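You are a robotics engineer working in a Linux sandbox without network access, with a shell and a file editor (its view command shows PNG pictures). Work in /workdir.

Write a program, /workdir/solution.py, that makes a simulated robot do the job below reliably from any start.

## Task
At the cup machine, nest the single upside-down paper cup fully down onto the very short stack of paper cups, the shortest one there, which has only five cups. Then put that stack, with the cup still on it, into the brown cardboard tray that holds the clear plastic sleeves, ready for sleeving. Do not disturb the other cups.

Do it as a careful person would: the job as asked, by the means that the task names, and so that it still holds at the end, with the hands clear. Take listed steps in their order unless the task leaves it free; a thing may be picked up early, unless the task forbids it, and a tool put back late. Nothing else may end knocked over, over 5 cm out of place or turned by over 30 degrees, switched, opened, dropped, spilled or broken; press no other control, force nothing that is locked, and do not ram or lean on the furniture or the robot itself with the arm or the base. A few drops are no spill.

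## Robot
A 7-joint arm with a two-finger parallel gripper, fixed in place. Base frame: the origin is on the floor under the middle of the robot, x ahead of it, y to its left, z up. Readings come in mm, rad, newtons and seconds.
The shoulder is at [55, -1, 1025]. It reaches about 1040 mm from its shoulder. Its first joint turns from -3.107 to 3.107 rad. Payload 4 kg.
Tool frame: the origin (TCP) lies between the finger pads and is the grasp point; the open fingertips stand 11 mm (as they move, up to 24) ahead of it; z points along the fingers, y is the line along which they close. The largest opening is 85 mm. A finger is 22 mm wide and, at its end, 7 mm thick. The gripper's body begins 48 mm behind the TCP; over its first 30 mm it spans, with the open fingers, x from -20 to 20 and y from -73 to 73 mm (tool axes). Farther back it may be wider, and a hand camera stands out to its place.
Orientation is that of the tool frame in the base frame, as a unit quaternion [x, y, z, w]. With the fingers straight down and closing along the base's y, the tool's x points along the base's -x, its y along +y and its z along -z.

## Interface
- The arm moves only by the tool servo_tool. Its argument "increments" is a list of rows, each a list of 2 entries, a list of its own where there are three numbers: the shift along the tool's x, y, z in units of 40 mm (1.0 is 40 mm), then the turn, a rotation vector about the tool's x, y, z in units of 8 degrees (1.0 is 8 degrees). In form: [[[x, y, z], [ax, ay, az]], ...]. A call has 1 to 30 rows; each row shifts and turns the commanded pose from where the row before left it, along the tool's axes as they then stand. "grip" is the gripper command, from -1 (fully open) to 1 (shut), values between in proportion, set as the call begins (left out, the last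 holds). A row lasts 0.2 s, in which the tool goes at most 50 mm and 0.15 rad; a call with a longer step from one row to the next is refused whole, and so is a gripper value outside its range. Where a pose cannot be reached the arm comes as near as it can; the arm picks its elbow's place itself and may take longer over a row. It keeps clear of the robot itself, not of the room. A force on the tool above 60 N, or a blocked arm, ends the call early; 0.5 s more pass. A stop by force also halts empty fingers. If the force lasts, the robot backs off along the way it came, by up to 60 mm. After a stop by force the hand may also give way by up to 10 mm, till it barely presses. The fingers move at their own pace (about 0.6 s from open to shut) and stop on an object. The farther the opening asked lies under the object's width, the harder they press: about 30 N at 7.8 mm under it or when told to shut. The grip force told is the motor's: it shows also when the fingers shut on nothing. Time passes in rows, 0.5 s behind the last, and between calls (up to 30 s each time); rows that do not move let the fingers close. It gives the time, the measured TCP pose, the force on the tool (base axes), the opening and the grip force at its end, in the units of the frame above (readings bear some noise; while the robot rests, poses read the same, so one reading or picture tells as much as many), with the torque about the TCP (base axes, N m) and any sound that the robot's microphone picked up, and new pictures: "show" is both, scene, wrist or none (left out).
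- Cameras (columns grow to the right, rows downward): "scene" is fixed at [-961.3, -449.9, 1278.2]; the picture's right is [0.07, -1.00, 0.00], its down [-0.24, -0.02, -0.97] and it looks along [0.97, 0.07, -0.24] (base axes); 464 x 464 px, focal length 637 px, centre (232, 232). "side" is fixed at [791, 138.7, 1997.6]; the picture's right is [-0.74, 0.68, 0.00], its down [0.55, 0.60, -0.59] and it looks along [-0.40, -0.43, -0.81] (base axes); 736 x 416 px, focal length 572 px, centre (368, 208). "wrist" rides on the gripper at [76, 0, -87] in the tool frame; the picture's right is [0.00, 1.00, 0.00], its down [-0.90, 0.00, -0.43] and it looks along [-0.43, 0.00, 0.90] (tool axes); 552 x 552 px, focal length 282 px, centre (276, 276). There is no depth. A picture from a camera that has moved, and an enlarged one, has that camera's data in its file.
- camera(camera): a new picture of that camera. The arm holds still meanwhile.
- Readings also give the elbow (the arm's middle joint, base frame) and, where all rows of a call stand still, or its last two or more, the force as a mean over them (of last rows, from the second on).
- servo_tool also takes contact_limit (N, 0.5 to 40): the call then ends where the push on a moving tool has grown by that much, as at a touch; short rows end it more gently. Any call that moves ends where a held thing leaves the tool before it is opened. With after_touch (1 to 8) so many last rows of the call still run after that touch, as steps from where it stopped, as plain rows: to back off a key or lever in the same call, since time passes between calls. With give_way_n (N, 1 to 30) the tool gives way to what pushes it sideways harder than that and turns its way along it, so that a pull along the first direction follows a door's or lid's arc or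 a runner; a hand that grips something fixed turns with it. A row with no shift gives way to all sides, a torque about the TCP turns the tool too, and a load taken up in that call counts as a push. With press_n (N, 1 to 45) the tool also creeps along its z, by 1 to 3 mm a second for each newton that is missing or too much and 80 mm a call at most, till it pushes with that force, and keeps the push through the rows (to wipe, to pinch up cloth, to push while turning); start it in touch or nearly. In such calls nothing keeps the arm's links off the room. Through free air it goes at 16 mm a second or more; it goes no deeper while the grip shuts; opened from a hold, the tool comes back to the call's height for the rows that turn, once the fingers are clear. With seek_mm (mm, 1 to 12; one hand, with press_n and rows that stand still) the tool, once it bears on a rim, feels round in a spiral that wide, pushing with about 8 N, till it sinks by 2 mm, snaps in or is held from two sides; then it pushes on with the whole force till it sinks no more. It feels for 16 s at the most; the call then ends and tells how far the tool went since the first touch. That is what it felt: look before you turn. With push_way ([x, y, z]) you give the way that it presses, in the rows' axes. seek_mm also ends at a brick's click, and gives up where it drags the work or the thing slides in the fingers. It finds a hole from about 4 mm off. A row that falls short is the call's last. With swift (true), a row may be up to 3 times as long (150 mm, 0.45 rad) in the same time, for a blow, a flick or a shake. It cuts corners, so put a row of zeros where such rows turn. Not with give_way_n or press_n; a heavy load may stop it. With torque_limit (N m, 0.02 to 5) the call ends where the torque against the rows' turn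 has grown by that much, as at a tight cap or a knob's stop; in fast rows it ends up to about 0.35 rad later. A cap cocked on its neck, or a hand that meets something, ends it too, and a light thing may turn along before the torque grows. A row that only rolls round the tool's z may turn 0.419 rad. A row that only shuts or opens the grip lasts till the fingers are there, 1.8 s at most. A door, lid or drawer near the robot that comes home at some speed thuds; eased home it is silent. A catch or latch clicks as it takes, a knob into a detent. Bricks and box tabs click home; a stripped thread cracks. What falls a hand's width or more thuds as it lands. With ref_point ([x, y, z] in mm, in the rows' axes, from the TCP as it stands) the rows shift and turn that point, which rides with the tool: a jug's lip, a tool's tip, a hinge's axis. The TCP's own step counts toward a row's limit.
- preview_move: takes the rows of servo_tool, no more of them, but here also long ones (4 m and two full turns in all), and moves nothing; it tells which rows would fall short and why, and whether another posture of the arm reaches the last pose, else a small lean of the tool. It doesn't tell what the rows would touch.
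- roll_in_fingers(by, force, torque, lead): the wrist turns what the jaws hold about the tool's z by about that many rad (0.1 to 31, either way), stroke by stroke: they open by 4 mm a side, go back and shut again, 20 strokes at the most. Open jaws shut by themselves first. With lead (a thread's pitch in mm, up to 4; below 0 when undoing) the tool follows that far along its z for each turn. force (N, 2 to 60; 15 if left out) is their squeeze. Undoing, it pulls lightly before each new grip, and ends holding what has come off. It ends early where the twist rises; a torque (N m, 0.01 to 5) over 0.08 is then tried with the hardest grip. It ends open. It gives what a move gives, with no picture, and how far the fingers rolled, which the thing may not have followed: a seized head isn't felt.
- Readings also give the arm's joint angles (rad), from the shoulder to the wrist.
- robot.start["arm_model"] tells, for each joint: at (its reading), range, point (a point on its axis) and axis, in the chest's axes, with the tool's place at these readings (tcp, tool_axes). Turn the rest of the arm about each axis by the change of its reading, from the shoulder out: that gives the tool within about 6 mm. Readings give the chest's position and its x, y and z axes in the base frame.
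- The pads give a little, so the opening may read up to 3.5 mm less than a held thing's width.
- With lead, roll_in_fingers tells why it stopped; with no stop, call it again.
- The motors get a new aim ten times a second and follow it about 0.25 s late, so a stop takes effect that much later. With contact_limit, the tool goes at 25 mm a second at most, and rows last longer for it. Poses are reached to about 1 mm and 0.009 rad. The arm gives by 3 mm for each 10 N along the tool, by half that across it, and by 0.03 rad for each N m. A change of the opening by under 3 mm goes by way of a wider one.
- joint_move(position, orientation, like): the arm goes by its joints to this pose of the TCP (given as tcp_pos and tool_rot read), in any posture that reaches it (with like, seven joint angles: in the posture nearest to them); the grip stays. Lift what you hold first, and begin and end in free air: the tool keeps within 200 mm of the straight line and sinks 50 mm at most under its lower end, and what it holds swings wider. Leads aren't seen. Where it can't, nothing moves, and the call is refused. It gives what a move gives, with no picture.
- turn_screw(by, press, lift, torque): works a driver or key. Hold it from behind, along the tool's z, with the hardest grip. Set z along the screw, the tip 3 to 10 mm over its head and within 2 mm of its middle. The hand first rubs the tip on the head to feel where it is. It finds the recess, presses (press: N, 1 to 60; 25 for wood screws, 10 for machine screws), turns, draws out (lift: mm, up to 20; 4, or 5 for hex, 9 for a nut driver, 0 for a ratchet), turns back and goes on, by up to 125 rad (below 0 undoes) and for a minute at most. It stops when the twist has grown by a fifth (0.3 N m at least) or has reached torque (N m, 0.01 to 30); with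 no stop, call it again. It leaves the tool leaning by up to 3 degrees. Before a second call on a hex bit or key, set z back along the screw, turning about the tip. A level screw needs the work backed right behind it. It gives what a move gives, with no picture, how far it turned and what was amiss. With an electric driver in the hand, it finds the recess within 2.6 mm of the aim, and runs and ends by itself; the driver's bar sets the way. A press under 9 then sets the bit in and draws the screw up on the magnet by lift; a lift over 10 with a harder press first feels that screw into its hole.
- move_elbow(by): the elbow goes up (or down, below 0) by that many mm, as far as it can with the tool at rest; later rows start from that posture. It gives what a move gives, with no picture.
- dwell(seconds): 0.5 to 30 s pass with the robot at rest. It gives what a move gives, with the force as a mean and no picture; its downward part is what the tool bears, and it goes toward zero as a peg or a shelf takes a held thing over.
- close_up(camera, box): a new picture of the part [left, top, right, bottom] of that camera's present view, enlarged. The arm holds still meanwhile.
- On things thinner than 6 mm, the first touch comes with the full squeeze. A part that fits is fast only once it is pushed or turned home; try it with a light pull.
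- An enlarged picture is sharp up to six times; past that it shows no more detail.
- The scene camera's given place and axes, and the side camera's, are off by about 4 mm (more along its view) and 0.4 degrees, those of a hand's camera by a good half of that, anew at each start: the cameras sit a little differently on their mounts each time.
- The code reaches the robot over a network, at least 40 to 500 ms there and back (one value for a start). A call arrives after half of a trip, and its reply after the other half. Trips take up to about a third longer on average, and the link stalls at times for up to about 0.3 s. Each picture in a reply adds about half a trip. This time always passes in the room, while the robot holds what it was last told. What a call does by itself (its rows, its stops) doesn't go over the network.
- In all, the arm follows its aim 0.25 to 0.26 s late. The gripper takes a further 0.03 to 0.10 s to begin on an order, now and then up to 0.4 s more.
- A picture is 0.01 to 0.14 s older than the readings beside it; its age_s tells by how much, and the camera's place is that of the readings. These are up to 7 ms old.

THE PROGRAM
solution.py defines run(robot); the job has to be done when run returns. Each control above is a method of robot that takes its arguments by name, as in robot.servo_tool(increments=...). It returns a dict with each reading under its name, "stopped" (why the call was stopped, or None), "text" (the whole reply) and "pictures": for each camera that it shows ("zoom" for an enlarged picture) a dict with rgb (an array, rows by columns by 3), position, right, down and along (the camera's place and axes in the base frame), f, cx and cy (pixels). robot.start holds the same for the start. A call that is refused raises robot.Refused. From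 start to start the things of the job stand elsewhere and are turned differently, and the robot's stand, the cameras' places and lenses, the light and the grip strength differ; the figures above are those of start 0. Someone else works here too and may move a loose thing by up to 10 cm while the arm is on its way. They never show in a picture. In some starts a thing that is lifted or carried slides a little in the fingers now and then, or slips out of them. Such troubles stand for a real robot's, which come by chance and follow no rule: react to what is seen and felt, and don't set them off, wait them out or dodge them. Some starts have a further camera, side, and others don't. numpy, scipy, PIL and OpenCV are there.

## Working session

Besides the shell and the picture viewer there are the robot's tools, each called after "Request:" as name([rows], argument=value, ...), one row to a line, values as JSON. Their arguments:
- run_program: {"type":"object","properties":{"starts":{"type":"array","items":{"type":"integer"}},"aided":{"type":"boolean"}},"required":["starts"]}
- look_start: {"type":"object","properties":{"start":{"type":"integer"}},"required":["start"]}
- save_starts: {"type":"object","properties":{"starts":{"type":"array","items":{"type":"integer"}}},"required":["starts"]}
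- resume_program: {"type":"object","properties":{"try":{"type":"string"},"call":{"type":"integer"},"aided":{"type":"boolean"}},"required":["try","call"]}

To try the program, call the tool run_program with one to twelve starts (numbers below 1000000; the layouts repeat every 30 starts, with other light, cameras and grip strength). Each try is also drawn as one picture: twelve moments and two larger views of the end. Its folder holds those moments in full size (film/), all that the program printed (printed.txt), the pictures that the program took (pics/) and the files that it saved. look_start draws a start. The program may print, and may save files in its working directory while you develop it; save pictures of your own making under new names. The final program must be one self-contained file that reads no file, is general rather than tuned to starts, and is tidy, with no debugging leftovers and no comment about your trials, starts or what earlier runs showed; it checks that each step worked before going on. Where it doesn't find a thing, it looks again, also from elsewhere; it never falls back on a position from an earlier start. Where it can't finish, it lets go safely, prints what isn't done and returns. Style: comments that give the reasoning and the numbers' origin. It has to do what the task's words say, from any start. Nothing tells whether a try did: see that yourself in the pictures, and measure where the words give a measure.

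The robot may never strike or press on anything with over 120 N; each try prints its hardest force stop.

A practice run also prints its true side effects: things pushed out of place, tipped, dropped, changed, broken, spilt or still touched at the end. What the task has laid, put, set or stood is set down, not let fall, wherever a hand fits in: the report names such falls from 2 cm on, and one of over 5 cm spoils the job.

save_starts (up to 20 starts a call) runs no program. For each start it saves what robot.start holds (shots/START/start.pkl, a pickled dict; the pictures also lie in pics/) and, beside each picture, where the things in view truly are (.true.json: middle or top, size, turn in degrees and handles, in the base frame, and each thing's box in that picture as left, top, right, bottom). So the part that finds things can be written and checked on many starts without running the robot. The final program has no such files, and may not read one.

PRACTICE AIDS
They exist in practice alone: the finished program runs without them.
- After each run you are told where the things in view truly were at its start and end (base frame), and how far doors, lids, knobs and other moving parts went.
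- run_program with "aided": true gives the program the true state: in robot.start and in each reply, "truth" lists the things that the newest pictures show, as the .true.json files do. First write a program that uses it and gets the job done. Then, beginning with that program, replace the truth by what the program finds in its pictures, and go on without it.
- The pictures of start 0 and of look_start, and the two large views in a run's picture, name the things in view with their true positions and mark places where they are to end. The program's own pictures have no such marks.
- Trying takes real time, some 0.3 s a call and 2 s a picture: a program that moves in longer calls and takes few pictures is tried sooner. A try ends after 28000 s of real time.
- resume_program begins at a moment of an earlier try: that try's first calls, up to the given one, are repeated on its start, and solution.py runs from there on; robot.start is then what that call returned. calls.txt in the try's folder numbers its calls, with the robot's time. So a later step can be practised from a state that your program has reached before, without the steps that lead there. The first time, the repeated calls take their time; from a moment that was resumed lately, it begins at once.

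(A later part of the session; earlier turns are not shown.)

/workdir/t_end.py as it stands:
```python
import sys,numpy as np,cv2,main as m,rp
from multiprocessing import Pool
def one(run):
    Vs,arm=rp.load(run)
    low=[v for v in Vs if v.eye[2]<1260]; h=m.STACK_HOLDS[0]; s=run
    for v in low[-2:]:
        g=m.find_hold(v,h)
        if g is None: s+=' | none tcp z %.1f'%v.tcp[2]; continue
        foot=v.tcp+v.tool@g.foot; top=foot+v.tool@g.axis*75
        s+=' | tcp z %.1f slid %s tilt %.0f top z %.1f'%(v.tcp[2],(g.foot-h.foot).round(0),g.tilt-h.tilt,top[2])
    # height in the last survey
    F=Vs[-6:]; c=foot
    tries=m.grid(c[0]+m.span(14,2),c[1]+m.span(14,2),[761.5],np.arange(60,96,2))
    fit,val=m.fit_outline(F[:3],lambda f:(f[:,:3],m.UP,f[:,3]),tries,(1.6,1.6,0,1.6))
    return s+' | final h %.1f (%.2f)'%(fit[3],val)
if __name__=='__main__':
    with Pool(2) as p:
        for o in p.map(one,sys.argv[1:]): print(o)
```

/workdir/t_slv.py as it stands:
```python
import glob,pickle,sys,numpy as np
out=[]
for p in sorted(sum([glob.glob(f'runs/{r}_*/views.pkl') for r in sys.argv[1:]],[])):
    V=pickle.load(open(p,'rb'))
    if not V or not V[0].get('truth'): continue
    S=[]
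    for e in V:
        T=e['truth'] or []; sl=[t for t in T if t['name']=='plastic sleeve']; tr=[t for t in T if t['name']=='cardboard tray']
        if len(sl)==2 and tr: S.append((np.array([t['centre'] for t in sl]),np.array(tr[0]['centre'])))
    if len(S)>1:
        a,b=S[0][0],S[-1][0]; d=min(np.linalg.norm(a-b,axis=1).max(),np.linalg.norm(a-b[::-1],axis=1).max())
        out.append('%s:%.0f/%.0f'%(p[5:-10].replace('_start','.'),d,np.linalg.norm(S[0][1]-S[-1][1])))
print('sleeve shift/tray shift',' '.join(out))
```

Request:
run_program(starts=[149,150,151,152,153,154,155,156,157,158,159,160], aided=false)

```text
start 149: the program ran to its end; ended at 208 s after 89 calls; force stops 0; side effects: none; picture: runs/038_start149/film.png
truly, at the start (base frame, mm): paper cup stack middle [482.0, -359.0, 970.0], turned 27.0 degrees; cardboard tray middle [58.0, -612.0, 784.0], turned -135.0 degrees; top cup middle [639.0, -87.0, 947.0], turned 85.0 degrees; paper cup stack middle [639.0, -87.0, 895.0], turned 85.0 degrees; top cup middle [681.0, 31.0, 956.0], turned -106.0 degrees; paper cup stack middle [681.0, 31.0, 903.0], turned -106.0 degrees; top cup middle [587.0, 113.0, 876.0], turned -160.0 degrees; paper cup stack middle [639.0, -87.0, 809.0], turned 85.0 degrees; top cup middle [431.0, -219.0, 775.0], turned -135.0 degrees; top cup middle [289.0, -314.0, 872.0], turned 61.0 degrees; top cup middle [506.0, 180.0, 876.0], turned 66.0 degrees; counted cup stack middle [587.0, 113.0, 823.0], turned -160.0 degrees; deck start button middle [509.0, -434.0, 955.0], slid to -0.0 (shut 0.0, open 3.0); paper cup stack middle [682.0, 32.0, 813.0], turned -106.0 degrees; paper cup stack middle [291.0, -314.0, 821.0], turned 61.0 degrees; counted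 cup stack middle [506.0, 180.0, 823.0], turned 66.0 degrees
truly, at the end (base frame, mm): paper cup stack middle [60.0, -631.0, 797.0], turned 37.0 degrees; cardboard tray middle [58.0, -612.0, 784.0], turned -135.0 degrees; top cup middle [639.0, -87.0, 947.0], turned 85.0 degrees; paper cup stack middle [639.0, -87.0, 895.0], turned 85.0 degrees; top cup middle [681.0, 31.0, 956.0], turned -106.0 degrees; paper cup stack middle [681.0, 31.0, 903.0], turned -106.0 degrees; top cup middle [587.0, 113.0, 876.0], turned -160.0 degrees; top cup middle [289.0, -314.0, 872.0], turned 61.0 degrees; deck stop button middle [527.0, -416.0, 955.0], slid to -0.0 (shut 0.0, open 3.0); deck start button middle [509.0, -434.0, 955.0], slid to -0.0 (shut 0.0, open 3.0); paper cup stack middle [639.0, -87.0, 809.0], turned 85.0 degrees; top cup middle [506.0, 180.0, 876.0], turned 66.0 degrees; top cup middle [252.0, -353.0, 876.0], turned -105.0 degrees; paper cup stack middle [291.0, -314.0, 821.0], turned 61.0 degrees; counted cup stack middle [587.0, 113.0, 823.0], turned -160.0 degrees; counted cup stack middle [506.0, 180.0, 823.0], turned 66.0 degrees
truly, parts that move: deck start button slides from 0 (shut) to 3 (open) mm: -0 at the start, -0 to -0 on the way, -0 at the end; deck stop button slides from 0 (shut) to 3 (open) mm: -0 at the start, -0 to -0 on the way, -0 at the end; mould carousel turns from 0 (shut) to 360 (open) degrees: 0 at the start, 0 to 0 on the way, 0 at the end
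Done: the cup is nested on the short stack, and the stack stands in the tray.

start 150: the program ran to its end; ended at 346 s after 120 calls; force stops 0; side effects: none; picture: runs/038_start150/film.png
truly, at the start (base frame, mm): paper cup stack middle [569.0, -389.0, 970.0], turned 37.0 degrees; cardboard tray middle [128.0, -612.0, 784.0], turned -135.0 degrees; top cup middle [359.0, -314.0, 872.0], turned 61.0 degrees; top cup middle [709.0, -87.0, 947.0], turned 85.0 degrees; top cup middle [323.0, -353.0, 876.0], turned -105.0 degrees; paper cup stack middle [361.0, -314.0, 821.0], turned 61.0 degrees; top cup middle [576.0, 180.0, 876.0], turned 66.0 degrees; paper cup stack middle [710.0, -87.0, 895.0], turned 85.0 degrees; top cup middle [502.0, -219.0, 775.0], turned -135.0 degrees; top cup middle [658.0, 113.0, 876.0], turned -160.0 degrees; top cup middle [502.0, 248.0, 876.0], turned -135.0 degrees; top cup middle [752.0, 31.0, 956.0], turned -106.0 degrees; paper cup stack middle [325.0, -353.0, 823.0], turned -105.0 degrees; top cup middle [336.0, -410.0, 880.0], turned -135.0 degrees
truly, at the end (base frame, mm): paper cup stack middle [134.0, -629.0, 797.0], turned 64.0 degrees; cardboard tray middle [128.0, -612.0, 784.0], turned -135.0 degrees; top cup middle [709.0, -87.0, 947.0], turned 85.0 degrees; paper cup stack middle [710.0, -87.0, 895.0], turned 85.0 degrees; top cup middle [752.0, 31.0, 956.0], turned -106.0 degrees; paper cup stack middle [752.0, 31.0, 903.0], turned -106.0 degrees; top cup middle [658.0, 113.0, 876.0], turned -160.0 degrees; top cup middle [576.0, 180.0, 876.0], turned 66.0 degrees; top cup middle [359.0, -314.0, 872.0], turned 61.0 degrees; paper cup stack middle [710.0, -87.0, 809.0], turned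 85.0 degrees; deck stop button middle [598.0, -416.0, 955.0], slid to -0.0 (shut 0.0, open 3.0); counted cup stack middle [658.0, 113.0, 823.0], turned -160.0 degrees; deck start button middle [580.0, -434.0, 955.0], slid to -0.0 (shut 0.0, open 3.0); counted cup stack middle [576.0, 180.0, 823.0], turned 66.0 degrees; top cup middle [502.0, 248.0, 876.0], turned -135.0 degrees; top cup middle [323.0, -353.0, 876.0], turned -105.0 degrees
truly, parts that move: deck start button slides from 0 (shut) to 3 (open) mm: -0 at the start, -0 to -0 on the way, -0 at the end; deck stop button slides from 0 (shut) to 3 (open) mm: -0 at the start, -0 to -0 on the way, -0 at the end; main switch turns from 0 (shut) to 90 (open) degrees: 90 at the start, 90 to 90 on the way, 90 at the end; mould carousel turns from 0 (shut) to 360 (open) degrees: 0 at the start, 0 to 0 on the way, 0 at the end
Setback: the cups slipped out of the fingers
Done: the cup is nested on the short stack, and the stack stands in the tray.

start 151: the program ran to its end; ended at 211 s after 86 calls; force stops 0; side effects: none; picture: runs/038_start151/film.png
truly, at the start (base frame, mm): paper cup stack middle [517.0, -394.0, 970.0], turned 27.0 degrees; cardboard tray middle [93.0, -648.0, 784.0], turned -135.0 degrees; top cup middle [288.0, -389.0, 876.0], turned -105.0 degrees; top cup middle [301.0, -507.0, 918.0], turned -80.0 degrees; top cup middle [224.0, -470.0, 859.0], turned 134.0 degrees; top cup middle [301.0, -446.0, 880.0], turned -135.0 degrees; top cup middle [324.0, -349.0, 872.0], turned 61.0 degrees; top cup middle [206.0, -518.0, 859.0], turned 174.0 degrees; top cup middle [363.0, -524.0, 939.0], turned 15.0 degrees; top cup middle [271.0, -637.0, 968.0],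 turned 119.0 degrees; top cup middle [343.0, -476.0, 880.0], turned 135.0 degrees; paper cup stack middle [301.0, -508.0, 865.0], turned -80.0 degrees; paper cup stack middle [289.0, -388.0, 823.0], turned -105.0 degrees; top cup middle [410.0, -546.0, 977.0], turned -168.0 degrees; paper cup stack middle [224.0, -470.0, 815.0], turned 134.0 degrees; cup shell stack middle [240.0, -746.0, 1180.0], turned -135.0 degrees
truly, at the end (base frame, mm): paper cup stack middle [97.0, -663.0, 797.0], turned 36.0 degrees; cardboard tray middle [93.0, -648.0, 784.0], turned -135.0 degrees; top cup middle [674.0, -122.0, 947.0], turned 85.0 degrees; paper cup stack middle [674.0, -122.0, 895.0], turned 85.0 degrees; top cup middle [716.0, -5.0, 956.0], turned -106.0 degrees; paper cup stack middle [717.0, -4.0, 903.0], turned -106.0 degrees; top cup middle [622.0, 78.0, 876.0], turned -160.0 degrees; top cup middle [324.0, -349.0, 872.0], turned 61.0 degrees; deck stop button middle [563.0, -451.0, 955.0], slid to -0.0 (shut 0.0, open 3.0); deck start button middle [544.0, -469.0, 955.0], slid to -0.0 (shut 0.0, open 3.0); top cup middle [541.0, 145.0, 876.0], turned 66.0 degrees; paper cup stack middle [674.0, -122.0, 809.0], turned 85.0 degrees; counted cup stack middle [622.0, 78.0, 823.0], turned -160.0 degrees; top cup middle [288.0, -389.0, 876.0], turned -105.0 degrees; paper cup stack middle [326.0, -349.0, 821.0], turned 61.0 degrees; counted cup stack middle [541.0, 145.0, 823.0], turned 66.0 degrees
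truly, parts that move: deck stop button slides from 0 (shut) to 3 (open) mm: -0 at the start, -0 to -0 on the way, -0 at the end; deck start button slides from 0 (shut) to 3 (open) mm: -0 at the start, -0 to -0 on the way, -0 at the end; mould carousel turns from 0 (shut) to 360 (open) degrees: 0 at the start, 0 to 0 on the way, 0 at the end
Done: the cup is nested on the short stack, and the stack stands in the tray.

start 152: the program ran to its end; ended at 223 s after 86 calls; force stops 0; side effects: none; picture: runs/038_start152/film.png
truly, at the start (base frame, mm): paper cup stack middle [675.0, 71.0, 970.0], turned -160.0 degrees; cardboard tray middle [524.0, -392.0, 784.0], turned -90.0 degrees; top cup middle [563.0, 390.0, 947.0], turned 130.0 degrees; paper cup stack middle [563.0, 390.0, 895.0], turned 130.0 degrees; top cup middle [510.0, 503.0, 956.0], turned -61.0 degrees; top cup middle [476.0, -18.0, 872.0], turned 106.0 degrees; top cup middle [385.0, 495.0, 876.0], turned -115.0 degrees; paper cup stack middle [510.0, 504.0, 903.0], turned -61.0 degrees; top cup middle [510.0, 150.0, 775.0], turned -90.0 degrees; top cup middle [280.0, 485.0, 876.0], turned 111.0 degrees; paper cup stack middle [563.0, 390.0, 809.0], turned 130.0 degrees; deck stop button middle [717.0, 79.0, 955.0], slid to -0.0 (shut 0.0, open 3.0); paper cup stack middle [477.0, -16.0, 821.0], turned 106.0 degrees; counted cup stack middle [385.0, 495.0, 823.0], turned -115.0 degrees; top cup middle [478.0, -72.0, 876.0], turned -60.0 degrees; deck start button middle [717.0, 53.0, 955.0], slid to -0.0 (shut 0.0, open 3.0)
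truly, at the end (base frame, mm): paper cup stack middle [539.0, -400.0, 797.0], turned -151.0 degrees; cardboard tray middle [524.0, -392.0, 784.0], turned -90.0 degrees; top cup middle [563.0, 390.0, 947.0], turned 130.0 degrees; paper cup stack middle [563.0, 390.0, 895.0], turned 130.0 degrees; top cup middle [510.0, 503.0, 956.0], turned -61.0 degrees; paper cup stack middle [510.0, 504.0, 903.0], turned -61.0 degrees; top cup middle [385.0, 495.0, 876.0], turned -115.0 degrees; top cup middle [476.0, -18.0, 872.0], turned 106.0 degrees; deck stop button middle [717.0, 79.0, 955.0], slid to -0.0 (shut 0.0, open 3.0); deck start button middle [717.0, 53.0, 955.0], slid to -0.0 (shut 0.0, open 3.0); top cup middle [280.0, 485.0, 876.0], turned 111.0 degrees; paper cup stack middle [563.0, 390.0, 809.0], turned 130.0 degrees; counted cup stack middle [385.0, 495.0, 823.0], turned -115.0 degrees; top cup middle [478.0, -72.0, 876.0], turned -60.0 degrees; paper cup stack middle [477.0, -16.0, 821.0], turned 106.0 degrees; counted cup stack middle [280.0, 485.0, 823.0], turned 111.0 degrees
truly, parts that move: deck stop button slides from 0 (shut) to 3 (open) mm: -0 at the start, -0 to -0 on the way, -0 at the end; deck start button slides from 0 (shut) to 3 (open) mm: -0 at the start, -0 to -0 on the way, -0 at the end; main switch turns from 0 (shut) to 90 (open) degrees: 90 at the start, 90 to 90 on the way, 90 at the end; mould carousel turns from 0 (shut) to 360 (open) degrees: 0 at the start, 0 to 0 on the way, 0 at the end
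Done: the cup is nested on the short stack, and the stack stands in the tray.

start 153: the program ran to its end; ended at 219 s after 88 calls; force stops 0; side effects: none; picture: runs/038_start153/film.png
truly, at the start (base frame, mm): paper cup stack middle [660.0, 138.0, 970.0], turned -66.0 degrees; cardboard tray middle [524.0, -342.0, 784.0], turned -90.0 degrees; top cup middle [563.0, 440.0, 947.0], turned 130.0 degrees
truly, at the end (base frame, mm): paper cup stack middle [544.0, -347.0, 798.0], turned -57.0 degrees; cardboard tray middle [524.0, -342.0, 784.0], turned -90.0 degrees; top cup middle [563.0, 440.0, 947.0], turned 130.0 degrees; paper cup stack middle [563.0, 440.0, 895.0], turned 130.0 degrees; top cup middle [510.0, 553.0, 956.0], turned -61.0 degrees; paper cup stack middle [510.0, 553.0, 903.0], turned -61.0 degrees; top cup middle [385.0, 545.0, 876.0], turned -115.0 degrees; top cup middle [476.0, 32.0, 872.0], turned 106.0 degrees; deck stop button middle [717.0, 129.0, 955.0], slid to -0.0 (shut 0.0, open 3.0); top cup middle [280.0, 535.0, 876.0], turned 111.0 degrees; deck start button middle [717.0, 103.0, 955.0], slid to -0.0 (shut 0.0, open 3.0); paper cup stack middle [563.0, 440.0, 809.0], turned 130.0 degrees; counted cup stack middle [385.0, 545.0, 823.0], turned -115.0 degrees; top cup middle [478.0, -22.0, 876.0], turned -60.0 degrees; paper cup stack middle [477.0, 34.0, 821.0], turned 106.0 degrees; counted cup stack middle [280.0, 535.0, 823.0], turned 111.0 degrees
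truly, parts that move: deck start button slides from 0 (shut) to 3 (open) mm: -0 at the start, -0 to -0 on the way, -0 at the end; deck stop button slides from 0 (shut) to 3 (open) mm: -0 at the start, -0 to -0 on the way, -0 at the end; main switch turns from 0 (shut) to 90 (open) degrees: 90 at the start, 90 to 90 on the way, 90 at the end; heater switch turns from 0 (shut) to 60 (open) degrees: 0 at the start, 0 to 0 on the way, 0 at the end; mould carousel turns from 0 (shut) to 360 (open) degrees: 0 at the start, 0 to 0 on the way, 0 at the end
Done: the cup is nested on the short stack, and the stack stands in the tray.

start 154: the program ran to its end; ended at 203 s after 89 calls; force stops 0; side effects: none; picture: runs/038_start154/film.png
truly, at the start (base frame, mm): paper cup stack middle [513.0, -404.0, 970.0], turned 39.0 degrees; cardboard tray middle [93.0, -648.0, 784.0], turned -135.0 degrees; top cup middle [324.0, -349.0, 872.0], turned 61.0 degrees; top cup middle [288.0, -389.0, 876.0], turned -105.0 degrees; top cup middle [410.0, -546.0, 977.0], turned -168.0 degrees; deck start button middle [544.0, -469.0, 955.0], slid to -0.0 (shut 0.0, open 3.0); top cup middle [363.0, -524.0, 939.0], turned 15.0 degrees; top cup middle [301.0, -446.0, 880.0], turned -135.0 degrees; top cup middle [343.0, -476.0, 880.0], turned 135.0 degrees; top cup middle [301.0, -507.0, 918.0], turned -80.0 degrees; paper cup stack middle [410.0, -546.0, 924.0], turned -168.0 degrees; paper cup stack middle [326.0, -349.0, 821.0], turned 61.0 degrees; top cup middle [415.0, -597.0, 993.0], turned 92.0 degrees; paper cup stack middle [363.0, -525.0, 886.0], turned 15.0 degrees; paper cup stack middle [289.0, -388.0, 823.0], turned -105.0 degrees; top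 cup middle [509.0, -564.0, 964.0], turned -32.0 degrees
truly, at the end (base frame, mm): paper cup stack middle [95.0, -663.0, 797.0], turned 49.0 degrees; cardboard tray middle [93.0, -648.0, 784.0], turned -135.0 degrees; top cup middle [674.0, -122.0, 947.0], turned 85.0 degrees; paper cup stack middle [674.0, -122.0, 895.0], turned 85.0 degrees; top cup middle [716.0, -5.0, 956.0], turned -106.0 degrees; paper cup stack middle [717.0, -4.0, 903.0], turned -106.0 degrees; top cup middle [622.0, 78.0, 876.0], turned -160.0 degrees; top cup middle [324.0, -349.0, 872.0], turned 61.0 degrees; deck stop button middle [563.0, -451.0, 955.0], slid to -0.0 (shut 0.0, open 3.0); deck start button middle [544.0, -469.0, 955.0], slid to -0.0 (shut 0.0, open 3.0); paper cup stack middle [674.0, -122.0, 809.0], turned 85.0 degrees; top cup middle [541.0, 145.0, 876.0], turned 66.0 degrees; top cup middle [288.0, -389.0, 876.0], turned -105.0 degrees; counted cup stack middle [622.0, 78.0, 823.0], turned -160.0 degrees; paper cup stack middle [326.0, -349.0, 821.0], turned 61.0 degrees; counted cup stack middle [541.0, 145.0, 823.0], turned 66.0 degrees
truly, parts that move: deck start button slides from 0 (shut) to 3 (open) mm: -0 at the start, -0 to -0 on the way, -0 at the end; deck stop button slides from 0 (shut) to 3 (open) mm: -0 at the start, -0 to -0 on the way, -0 at the end; main switch turns from 0 (shut) to 90 (open) degrees: 90 at the start, 90 to 90 on the way, 90 at the end; heater switch turns from 0 (shut) to 60 (open) degrees: 0 at the start, 0 to 0 on the way, 0 at the end; green start button slides from 0 (shut) to 4 (open) mm: -0 at the start, -0 to -0 on the way, -0 at the end; red stop button slides from 0 (shut) to 4 (open) mm: -0 at the start, -0 to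 -0 on the way, -0 at the end; mould carousel turns from 0 (shut) to 360 (open) degrees: 0 at the start, 0 to 0 on the way, 0 at the end; speed dial turns from 0 (shut) to 180 (open) degrees: 90 at the start, 90 to 90 on the way, 90 at the end
Done: the cup is nested on the short stack, and the stack stands in the tray.

start 155: the program ran to its end; ended at 225 s after 90 calls; force stops 0; side effects: none; picture: runs/038_start155/film.png
truly, at the start (base frame, mm): paper cup stack middle [668.0, 70.0, 970.0], turned 72.0 degrees; cardboard tray middle [524.0, -392.0, 784.0], turned -90.0 degrees; top cup middle [476.0, -18.0, 872.0], turned 106.0 degrees; top cup middle [478.0, -72.0, 876.0], turned -60.0 degrees; paper cup stack middle [477.0, -16.0, 821.0], turned 106.0 degrees; deck stop button middle [717.0, 79.0, 955.0], slid to -0.0 (shut 0.0, open 3.0); deck start button middle [717.0, 53.0, 955.0], slid to -0.0 (shut 0.0, open 3.0); top cup middle [528.0, -103.0, 880.0], turned -90.0 degrees; top cup middle [627.0, -114.0, 939.0], turned 60.0 degrees; top cup middle [579.0, -94.0, 880.0], turned 180.0 degrees; top cup middle [676.0, -96.0, 977.0], turned -123.0 degrees; paper cup stack middle [479.0, -70.0, 823.0], turned -60.0 degrees; top cup middle [571.0, -146.0, 918.0], turned -35.0 degrees; top cup middle [510.0, 150.0, 775.0], turned -90.0 degrees; top cup middle [563.0, 390.0, 947.0], turned 130.0 degrees; paper cup stack middle [676.0, -96.0, 924.0], turned -123.0 degrees
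truly, at the end (base frame, mm): paper cup stack middle [537.0, -402.0, 797.0], turned 82.0 degrees; cardboard tray middle [524.0, -392.0, 784.0], turned -90.0 degrees; top cup middle [563.0, 390.0, 947.0], turned 130.0 degrees; paper cup stack middle [563.0, 390.0, 895.0], turned 130.0 degrees; top cup middle [510.0, 503.0, 956.0], turned -61.0 degrees; paper cup stack middle [510.0, 503.0, 903.0], turned -61.0 degrees; top cup middle [385.0, 495.0, 876.0], turned -115.0 degrees; top cup middle [476.0, -18.0, 872.0], turned 106.0 degrees; deck stop button middle [717.0, 79.0, 955.0], slid to -0.0 (shut 0.0, open 3.0); top cup middle [280.0, 485.0, 876.0], turned 111.0 degrees; deck start button middle [717.0, 53.0, 955.0], slid to -0.0 (shut 0.0, open 3.0); paper cup stack middle [563.0, 390.0, 809.0], turned 130.0 degrees; top cup middle [478.0, -72.0, 876.0], turned -60.0 degrees; counted cup stack middle [385.0, 495.0, 823.0], turned -115.0 degrees; paper cup stack middle [477.0, -16.0, 821.0], turned 106.0 degrees; paper cup stack middle [510.0, 504.0, 813.0], turned -61.0 degrees
truly, parts that move: deck stop button slides from 0 (shut) to 3 (open) mm: -0 at the start, -0 to -0 on the way, -0 at the end; deck start button slides from 0 (shut) to 3 (open) mm: -0 at the start, -0 to -0 on the way, -0 at the end; main switch turns from 0 (shut) to 90 (open) degrees: 90 at the start, 90 to 90 on the way, 90 at the end; green start button slides from 0 (shut) to 4 (open) mm: -0 at the start, -0 to -0 on the way, -0 at the end; red stop button slides from 0 (shut) to 4 (open) mm: -0 at the start, -0 to -0 on the way, -0 at the end; mould carousel turns from 0 (shut) to 360 (open) degrees: 0 at the start, 0 to 0 on the way, 0 at the end
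Done: the cup is nested on the short stack, and the stack stands in the tray.

start 156: the program ran to its end; ended at 279 s after 115 calls; force stops 0; side effects: none; picture: runs/038_start156/film.png
truly, at the start (base frame, mm): paper cup stack middle [589.0, -395.0, 970.0], turned 27.0 degrees; cardboard tray middle [164.0, -648.0, 784.0], turned -135.0 degrees; top cup middle [295.0, -470.0, 859.0], turned 134.0 degrees; top cup middle [277.0, -518.0, 859.0], turned 174.0 degrees; top cup middle [358.0, -389.0, 876.0], turned -105.0 degrees; paper cup stack middle [295.0, -470.0, 815.0], turned 134.0 degrees; paper cup stack middle [276.0, -519.0, 815.0], turned 174.0 degrees; top cup middle [371.0, -507.0, 918.0], turned -80.0 degrees; top cup middle [371.0, -446.0, 880.0], turned -135.0 degrees; main switch middle [-33.0, -745.0, 1310.0], turned to 90.0 degrees (shut 0.0, open 90.0); top cup middle [342.0, -637.0, 968.0], turned 119.0 degrees; paper cup stack middle [360.0, -388.0, 823.0], turned -105.0 degrees; top cup middle [395.0, -349.0, 872.0], turned 61.0 degrees; paper cup stack middle [371.0, -508.0, 865.0], turned -80.0 degrees; paper cup stack middle [304.0, -564.0, 819.0], turned 55.0 degrees
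truly, at the end (base frame, mm): paper cup stack middle [169.0, -664.0, 797.0], turned 35.0 degrees; cardboard tray middle [164.0, -648.0, 784.0], turned -135.0 degrees; top cup middle [745.0, -123.0, 947.0], turned 85.0 degrees; paper cup stack middle [745.0, -123.0, 895.0], turned 85.0 degrees; top cup middle [787.0, -5.0, 956.0], turned -106.0 degrees; paper cup stack middle [787.0, -5.0, 903.0], turned -106.0 degrees; top cup middle [693.0, 78.0, 876.0], turned -160.0 degrees; top cup middle [395.0, -349.0, 872.0], turned 61.0 degrees; paper cup stack middle [745.0, -122.0, 809.0], turned 85.0 degrees; deck stop button middle [633.0, -451.0, 955.0], slid to -0.0 (shut 0.0, open 3.0); counted cup stack middle [693.0, 78.0, 823.0], turned -160.0 degrees; deck start button middle [615.0, -469.0, 955.0], slid to -0.0 (shut 0.0, open 3.0); top cup middle [537.0, 212.0, 876.0], turned -135.0 degrees; top cup middle [358.0, -389.0, 876.0], turned -105.0 degrees; paper cup stack middle [397.0, -349.0, 821.0], turned 61.0 degrees; paper cup stack middle [788.0, -4.0, 813.0], turned -106.0 degrees
truly, parts that move: main switch turns from 0 (shut) to 90 (open) degrees: 90 at the start, 90 to 90 on the way, 90 at the end; deck stop button slides from 0 (shut) to 3 (open) mm: -0 at the start, -0 to -0 on the way, -0 at the end; deck start button slides from 0 (shut) to 3 (open) mm: -0 at the start, -0 to -0 on the way, -0 at the end; heater switch turns from 0 (shut) to 60 (open) degrees: 0 at the start, 0 to 0 on the way, 0 at the end; green start button slides from 0 (shut) to 4 (open) mm: -0 at the start, -0 to -0 on the way, -0 at the end; mould carousel turns from 0 (shut) to 360 (open) degrees: 0 at the start, 0 to 0 on the way, 0 at the end
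Setback: stopped in row 6: the held thing left the tool; the commanded pose is now the measured one
Done: the cup is nested on the short stack, and the stack stands in the tray.

start 157: the program ran to its end; ended at 222 s after 88 calls; force stops 0; side effects: none; picture: runs/038_start157/film.png
truly, at the start (base frame, mm): paper cup stack middle [552.0, -376.0, 970.0], turned -9.0 degrees; cardboard tray middle [128.0, -612.0, 784.0], turned -135.0 degrees; top cup middle [323.0, -353.0, 876.0], turned -105.0 degrees; top cup middle [336.0, -472.0, 918.0], turned -80.0 degrees; top cup middle [359.0, -314.0, 872.0], turned 61.0 degrees; top cup middle [336.0, -410.0, 880.0], turned -135.0 degrees; top cup middle [398.0, -488.0, 939.0], turned 15.0 degrees; top cup middle [259.0, -434.0, 859.0], turned 134.0 degrees; top cup middle [445.0, -510.0, 977.0], turned -168.0 degrees; top cup middle [379.0, -440.0, 880.0], turned 135.0 degrees; paper cup stack middle [325.0, -353.0, 823.0], turned -105.0 degrees; paper cup stack middle [336.0, -473.0, 865.0], turned -80.0 degrees; top cup middle [242.0, -483.0, 859.0], turned 174.0 degrees; top cup middle [306.0, -601.0, 968.0], turned 119.0 degrees; paper cup stack middle [361.0, -314.0, 821.0], turned 61.0 degrees; paper cup stack middle [398.0, -489.0, 886.0], turned 15.0 degrees
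truly, at the end (base frame, mm): paper cup stack middle [131.0, -629.0, 797.0], turned 1.0 degrees; cardboard tray middle [128.0, -612.0, 784.0], turned -135.0 degrees; top cup middle [709.0, -87.0, 947.0], turned 85.0 degrees; paper cup stack middle [710.0, -87.0, 895.0], turned 85.0 degrees; top cup middle [752.0, 31.0, 956.0], turned -106.0 degrees; paper cup stack middle [752.0, 31.0, 903.0], turned -106.0 degrees; top cup middle [658.0, 113.0, 876.0], turned -160.0 degrees; top cup middle [359.0, -314.0, 872.0], turned 61.0 degrees; deck stop button middle [598.0, -416.0, 955.0], slid to -0.0 (shut 0.0, open 3.0); deck start button middle [580.0, -434.0, 955.0], slid to -0.0 (shut 0.0, open 3.0); top cup middle [576.0, 180.0, 876.0], turned 66.0 degrees; paper cup stack middle [710.0, -87.0, 809.0], turned 85.0 degrees; counted cup stack middle [658.0, 113.0, 823.0], turned -160.0 degrees; top cup middle [323.0, -353.0, 876.0], turned -105.0 degrees; paper cup stack middle [361.0, -314.0, 821.0], turned 61.0 degrees; counted cup stack middle [576.0, 180.0, 823.0], turned 66.0 degrees
truly, parts that move: deck stop button slides from 0 (shut) to 3 (open) mm: -0 at the start, -0 to -0 on the way, -0 at the end; deck start button slides from 0 (shut) to 3 (open) mm: -0 at the start, -0 to -0 on the way, -0 at the end; mould carousel turns from 0 (shut) to 360 (open) degrees: 0 at the start, 0 to 0 on the way, 0 at the end
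Done: the cup is nested on the short stack, and the stack stands in the tray.

start 158: the program ran to its end; ended at 199 s after 81 calls; force stops 0; side effects: none; picture: runs/038_start158/film.png
truly, at the start (base frame, mm): paper cup stack middle [524.0, -401.0, 970.0], turned -141.0 degrees; cardboard tray middle [93.0, -648.0, 784.0], turned -135.0 degrees; top cup middle [224.0, -470.0, 859.0], turned 134.0 degrees; top cup middle [206.0, -518.0, 859.0], turned 174.0 degrees; main switch middle [-103.0, -745.0, 1310.0], turned to 90.0 degrees (shut 0.0, open 90.0); paper cup stack middle [224.0, -470.0, 815.0], turned 134.0 degrees; top cup middle [288.0, -389.0, 876.0], turned -105.0 degrees; paper cup stack middle [205.0, -518.0, 815.0], turned 174.0 degrees; top cup middle [301.0, -507.0, 918.0], turned -80.0 degrees; top cup middle [301.0, -446.0, 880.0], turned -135.0 degrees
truly, at the end (base frame, mm): paper cup stack middle [93.0, -661.0, 797.0], turned -133.0 degrees; cardboard tray middle [93.0, -648.0, 784.0], turned -135.0 degrees; top cup middle [674.0, -122.0, 947.0], turned 85.0 degrees; paper cup stack middle [674.0, -122.0, 895.0], turned 85.0 degrees; top cup middle [716.0, -5.0, 956.0], turned -106.0 degrees; paper cup stack middle [717.0, -4.0, 903.0], turned -106.0 degrees; top cup middle [622.0, 78.0, 876.0], turned -160.0 degrees; top cup middle [324.0, -349.0, 872.0], turned 61.0 degrees; deck stop button middle [563.0, -451.0, 955.0], slid to -0.0 (shut 0.0, open 3.0); deck start button middle [544.0, -469.0, 955.0], slid to -0.0 (shut 0.0, open 3.0); top cup middle [541.0, 145.0, 876.0], turned 66.0 degrees; paper cup stack middle [674.0, -122.0, 809.0], turned 85.0 degrees; top cup middle [288.0, -389.0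, 876.0], turned -105.0 degrees; counted cup stack middle [622.0, 78.0, 823.0], turned -160.0 degrees; paper cup stack middle [326.0, -349.0, 821.0], turned 61.0 degrees; counted cup stack middle [541.0, 145.0, 823.0], turned 66.0 degrees
truly, parts that move: main switch turns from 0 (shut) to 90 (open) degrees: 90 at the start, 90 to 90 on the way, 90 at the end; deck stop button slides from 0 (shut) to 3 (open) mm: -0 at the start, -0 to -0 on the way, -0 at the end; deck start button slides from 0 (shut) to 3 (open) mm: -0 at the start, -0 to -0 on the way, -0 at the end; green start button slides from 0 (shut) to 4 (open) mm: -0 at the start, -0 to -0 on the way, -0 at the end; red stop button slides from 0 (shut) to 4 (open) mm: -0 at the start, -0 to -0 on the way, -0 at the end; mould carousel turns from 0 (shut) to 360 (open) degrees: 0 at the start, 0 to 0 on the way, 0 at the end
Done: the cup is nested on the short stack, and the stack stands in the tray.

start 159: the program ran to its end; ended at 208 s after 85 calls; force stops 0; side effects: none; picture: runs/038_start159/film.png
truly, at the start (base frame, mm): paper cup stack middle [492.0, -393.0, 970.0], turned -136.0 degrees; cardboard tray middle [58.0, -612.0, 784.0], turned -135.0 degrees; top cup middle [189.0, -435.0, 859.0], turned 134.0 degrees; top cup middle [171.0, -483.0, 859.0], turned 174.0 degrees; top cup middle [265.0, -472.0, 918.0], turned -80.0 degrees; top cup middle [252.0, -353.0, 876.0], turned -105.0 degrees; top cup middle [265.0, -410.0, 880.0], turned -135.0 degrees; top cup middle [236.0, -601.0, 968.0], turned 119.0 degrees; paper cup stack middle [189.0, -434.0, 815.0], turned 134.0 degrees; paper cup stack middle [170.0, -483.0, 815.0], turned 174.0 degrees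; paper cup stack middle [265.0, -473.0, 865.0], turned -80.0 degrees; top cup middle [289.0, -314.0, 872.0], turned 61.0 degrees; top cup middle [327.0, -488.0, 939.0], turned 15.0 degrees; paper cup stack middle [235.0, -601.0, 916.0], turned 119.0 degrees; paper cup stack middle [254.0, -353.0, 823.0], turned -105.0 degrees; top cup middle [308.0, -441.0, 880.0], turned 135.0 degrees
truly, at the end (base frame, mm): paper cup stack middle [60.0, -628.0, 797.0], turned -126.0 degrees; cardboard tray middle [58.0, -612.0, 784.0], turned -135.0 degrees; top cup middle [639.0, -87.0, 947.0], turned 85.0 degrees; paper cup stack middle [639.0, -87.0, 895.0], turned 85.0 degrees; top cup middle [681.0, 30.0, 956.0], turned -106.0 degrees; paper cup stack middle [681.0, 31.0, 903.0], turned -106.0 degrees; top cup middle [587.0, 113.0, 876.0], turned -160.0 degrees; top cup middle [289.0, -314.0, 872.0], turned 61.0 degrees; deck stop button middle [527.0, -416.0, 955.0], slid to -0.0 (shut 0.0, open 3.0); deck start button middle [509.0, -434.0, 955.0], slid to -0.0 (shut 0.0, open 3.0); top cup middle [506.0, 180.0, 876.0], turned 66.0 degrees; paper cup stack middle [639.0, -87.0, 809.0], turned 85.0 degrees; top cup middle [252.0, -353.0, 876.0], turned -105.0 degrees; paper cup stack middle [291.0, -314.0, 821.0], turned 61.0 degrees; counted cup stack middle [587.0, 113.0, 823.0], turned -160.0 degrees; counted cup stack middle [506.0, 180.0, 823.0], turned 66.0 degrees
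truly, parts that move: deck start button slides from 0 (shut) to 3 (open) mm: -0 at the start, -0 to -0 on the way, -0 at the end; deck stop button slides from 0 (shut) to 3 (open) mm: -0 at the start, -0 to -0 on the way, -0 at the end; mould carousel turns from 0 (shut) to 360 (open) degrees: 0 at the start, 0 to 0 on the way, 0 at the end
Done: the cup is nested on the short stack, and the stack stands in the tray.

start 160: the program ran to its end; ended at 195 s after 82 calls; force stops 0; side effects: none; picture: runs/038_start160/film.png
truly, at the start (base frame, mm): paper cup stack middle [660.0, 81.0, 970.0], turned -162.0 degrees; cardboard tray middle [524.0, -392.0, 784.0], turned -90.0 degrees; top cup middle [478.0, -72.0, 876.0], turned -60.0 degrees; top cup middle [476.0, -18.0, 872.0], turned 106.0 degrees; top cup middle [571.0, -146.0, 918.0], turned -35.0 degrees; top cup middle [528.0, -103.0, 880.0], turned -90.0 degrees; top cup middle [491.0, -174.0, 859.0], turned 179.0 degrees; top cup middle [627.0, -114.0, 939.0], turned 60.0 degrees; top cup middle [579.0, -94.0, 880.0], turned 180.0 degrees; paper cup stack middle [479.0, -70.0, 823.0], turned -60.0 degrees; top cup middle [676.0, -96.0, 977.0], turned -123.0 degrees; paper cup stack middle [477.0, -16.0, 821.0], turned 106.0 degrees; paper cup stack middle [572.0, -147.0, 865.0], turned -35.0 degrees; top cup middle [512.0, -221.0, 859.0], turned -141.0 degrees; paper cup stack middle [529.0, -102.0, 825.0], turned -90.0 degrees; paper cup stack middle [627.0, -115.0, 886.0], turned 60.0 degrees
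truly, at the end (base frame, mm): paper cup stack middle [541.0, -400.0, 797.0], turned -149.0 degrees; cardboard tray middle [524.0, -392.0, 784.0], turned -90.0 degrees; top cup middle [563.0, 390.0, 947.0], turned 130.0 degrees; paper cup stack middle [563.0, 390.0, 895.0], turned 130.0 degrees; top cup middle [510.0, 503.0, 956.0], turned -61.0 degrees; paper cup stack middle [510.0, 503.0, 903.0], turned -61.0 degrees; top cup middle [385.0, 495.0, 876.0], turned -115.0 degrees; top cup middle [476.0, -18.0, 872.0], turned 106.0 degrees; deck stop button middle [717.0, 79.0, 955.0], slid to -0.0 (shut 0.0, open 3.0); deck start button middle [717.0, 53.0, 955.0], slid to -0.0 (shut 0.0, open 3.0); paper cup stack middle [563.0, 390.0, 809.0], turned 130.0 degrees; top cup middle [280.0, 485.0, 876.0], turned 111.0 degrees; counted cup stack middle [385.0, 495.0, 823.0], turned -115.0 degrees; top cup middle [478.0, -72.0, 876.0], turned -60.0 degrees; paper cup stack middle [477.0, -16.0, 821.0], turned 106.0 degrees; counted cup stack middle [280.0, 485.0, 823.0], turned 111.0 degrees
truly, parts that move: deck start button slides from 0 (shut) to 3 (open) mm: -0 at the start, -0 to -0 on the way, -0 at the end; deck stop button slides from 0 (shut) to 3 (open) mm: -0 at the start, -0 to -0 on the way, -0 at the end; main switch turns from 0 (shut) to 90 (open) degrees: 90 at the start, 90 to 90 on the way, 90 at the end; heater switch turns from 0 (shut) to 60 (open) degrees: 0 at the start, 0 to 0 on the way, 0 at the end; green start button slides from 0 (shut) to 4 (open) mm: -0 at the start, -0 to -0 on the way, -0 at the end; mould carousel turns from 0 (shut) to 360 (open) degrees: 0 at the start, 0 to 0 on the way, 0 at the end
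Done: the cup is nested on the short stack, and the stack stands in the tray.
```

```bash
cd /workdir && cat t_nest.py; echo ------; python t_nest.py 038 2>&1 | tail -30; echo ------; python t_end.py 038 2>&1 | tail -30; echo -----; python t_slv.py 038; ls runs/038_start150 runs/038_start150/pics | head -80
```

```text
# height of the nested stack in the close picture before it is picked, and in the hand after it is set down
import sys,numpy as np,cv2,main as m,rp
from multiprocessing import Pool
def crop(v,c,w,o=220):
    u=v.project(c); return cv2.resize(cv2.getRectSubPix(v.rgb[:,:,::-1].copy(),(w,w),tuple(map(float,u))),(o,o),interpolation=cv2.INTER_CUBIC).clip(0,255).astype(np.uint8)
def one(run):
    Vs,arm=rp.load(run)
    low=[v for v in Vs if v.eye[2]<1260]
    pre=[v for v in low if v.tcp[1]>0][-1]; end=low[-1]
    tries=m.grid(26+m.span(12,2),85+m.span(12,2),[935],np.arange(68,88,2))
    fit,val=m.fit_outline([pre],lambda f:(f[:,:3],m.UP,f[:,3]),tries,(1.6,1.6,0,1.6))
    h=m.STACK_HOLDS[0]; foot=end.tcp+end.tool@h.foot
    a=crop(pre,fit[:3]+38*m.UP,150); b=crop(end,foot+42*m.UP,230)
    cv2.putText(a,run[-3:],(2,16),0,.55,(0,255,0),2)
    return run,fit,val,np.hstack([a,b])
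if __name__=='__main__':
    with Pool(2) as p: R=p.map(one,sys.argv[1:])
    for r,f,v,_ in R: print(r,f.round(1),round(v,2))
    ims=[r[3] for r in R]; ims+=[0*ims[0]]*(-len(ims)%4)
    cv2.imwrite('/tmp/a.png',np.vstack([np.hstack(ims[i:i+4]) for i in range(0,len(ims),4)]))
------
multiprocessing.pool.RemoteTraceback: 
"""
Traceback (most recent call last):
  File "/workdir/t_nest.py", line 7, in one
    Vs,arm=rp.load(run)
           ~~~~~~~^^^^^
  File "/workdir/rp.py", line 14, in load
    arm=m.Arm(types.SimpleNamespace(start=E[0])); job=m.Job.__new__(m.Job); job.arm=arm
                                          ~^^^
IndexError: list index out of range
"""

The above exception was the direct cause of the following exception:

Traceback (most recent call last):
  File "/workdir/t_nest.py", line 17, in <module>
    with Pool(2) as p: R=p.map(one,sys.argv[1:])
                         ~~~~~^^^^^^^^^^^^^^^^^^
IndexError: list index out of range
------
multiprocessing.pool.RemoteTraceback: 
"""
Traceback (most recent call last):
  File "/workdir/t_end.py", line 4, in one
    Vs,arm=rp.load(run)
           ~~~~~~~^^^^^
  File "/workdir/rp.py", line 14, in load
    arm=m.Arm(types.SimpleNamespace(start=E[0])); job=m.Job.__new__(m.Job); job.arm=arm
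                                          ~^^^
IndexError: list index out of range
"""

The above exception was the direct cause of the following exception:

Traceback (most recent call last):
  File "/workdir/t_end.py", line 18, in <module>
    for o in p.map(one,sys.argv[1:]): print(o)
             ~~~~~^^^^^^^^^^^^^^^^^^
IndexError: list index out of range
-----
sleeve shift/tray shift 
runs/038_start150:
calls.txt
film
film.png
pics
printed.txt
solution.py

runs/038_start150/pics:
000_scene.json
000_scene.png
000_side.json
000_side.png
000_wrist.json
000_wrist.png
005_wrist.json
005_wrist.png
009_wrist.json
009_wrist.png
012_wrist.json
012_wrist.png
015_wrist.json
015_wrist.png
021_wrist.json
021_wrist.png
023_wrist.json
023_wrist.png
026_wrist.json
026_wrist.png
029_wrist.json
029_wrist.png
031_wrist.json
031_wrist.png
034_wrist.json
034_wrist.png
038_wrist.json
038_wrist.png
051_wrist.json
051_wrist.png
054_wrist.json
054_wrist.png
058_wrist.json
058_wrist.png
068_wrist.json
068_wrist.png
083_wrist.json
083_wrist.png
086_wrist.json
086_wrist.png
098_wrist.json
098_wrist.png
101_wrist.json
101_wrist.png
103_wrist.json
103_wrist.png
105_wrist.json
105_wrist.png
108_wrist.json
108_wrist.png
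110_wrist.json
110_wrist.png
114_wrist.json
114_wrist.png
124_wrist.json
124_wrist.png
131_wrist.json
131_wrist.png
141_wrist.json
141_wrist.png
143_wrist.json
143_wrist.png
145_wrist.json
145_wrist.png
147_wrist.json
147_wrist.png
150_wrist.json
150_wrist.png
152_wrist.json
152_wrist.png
```

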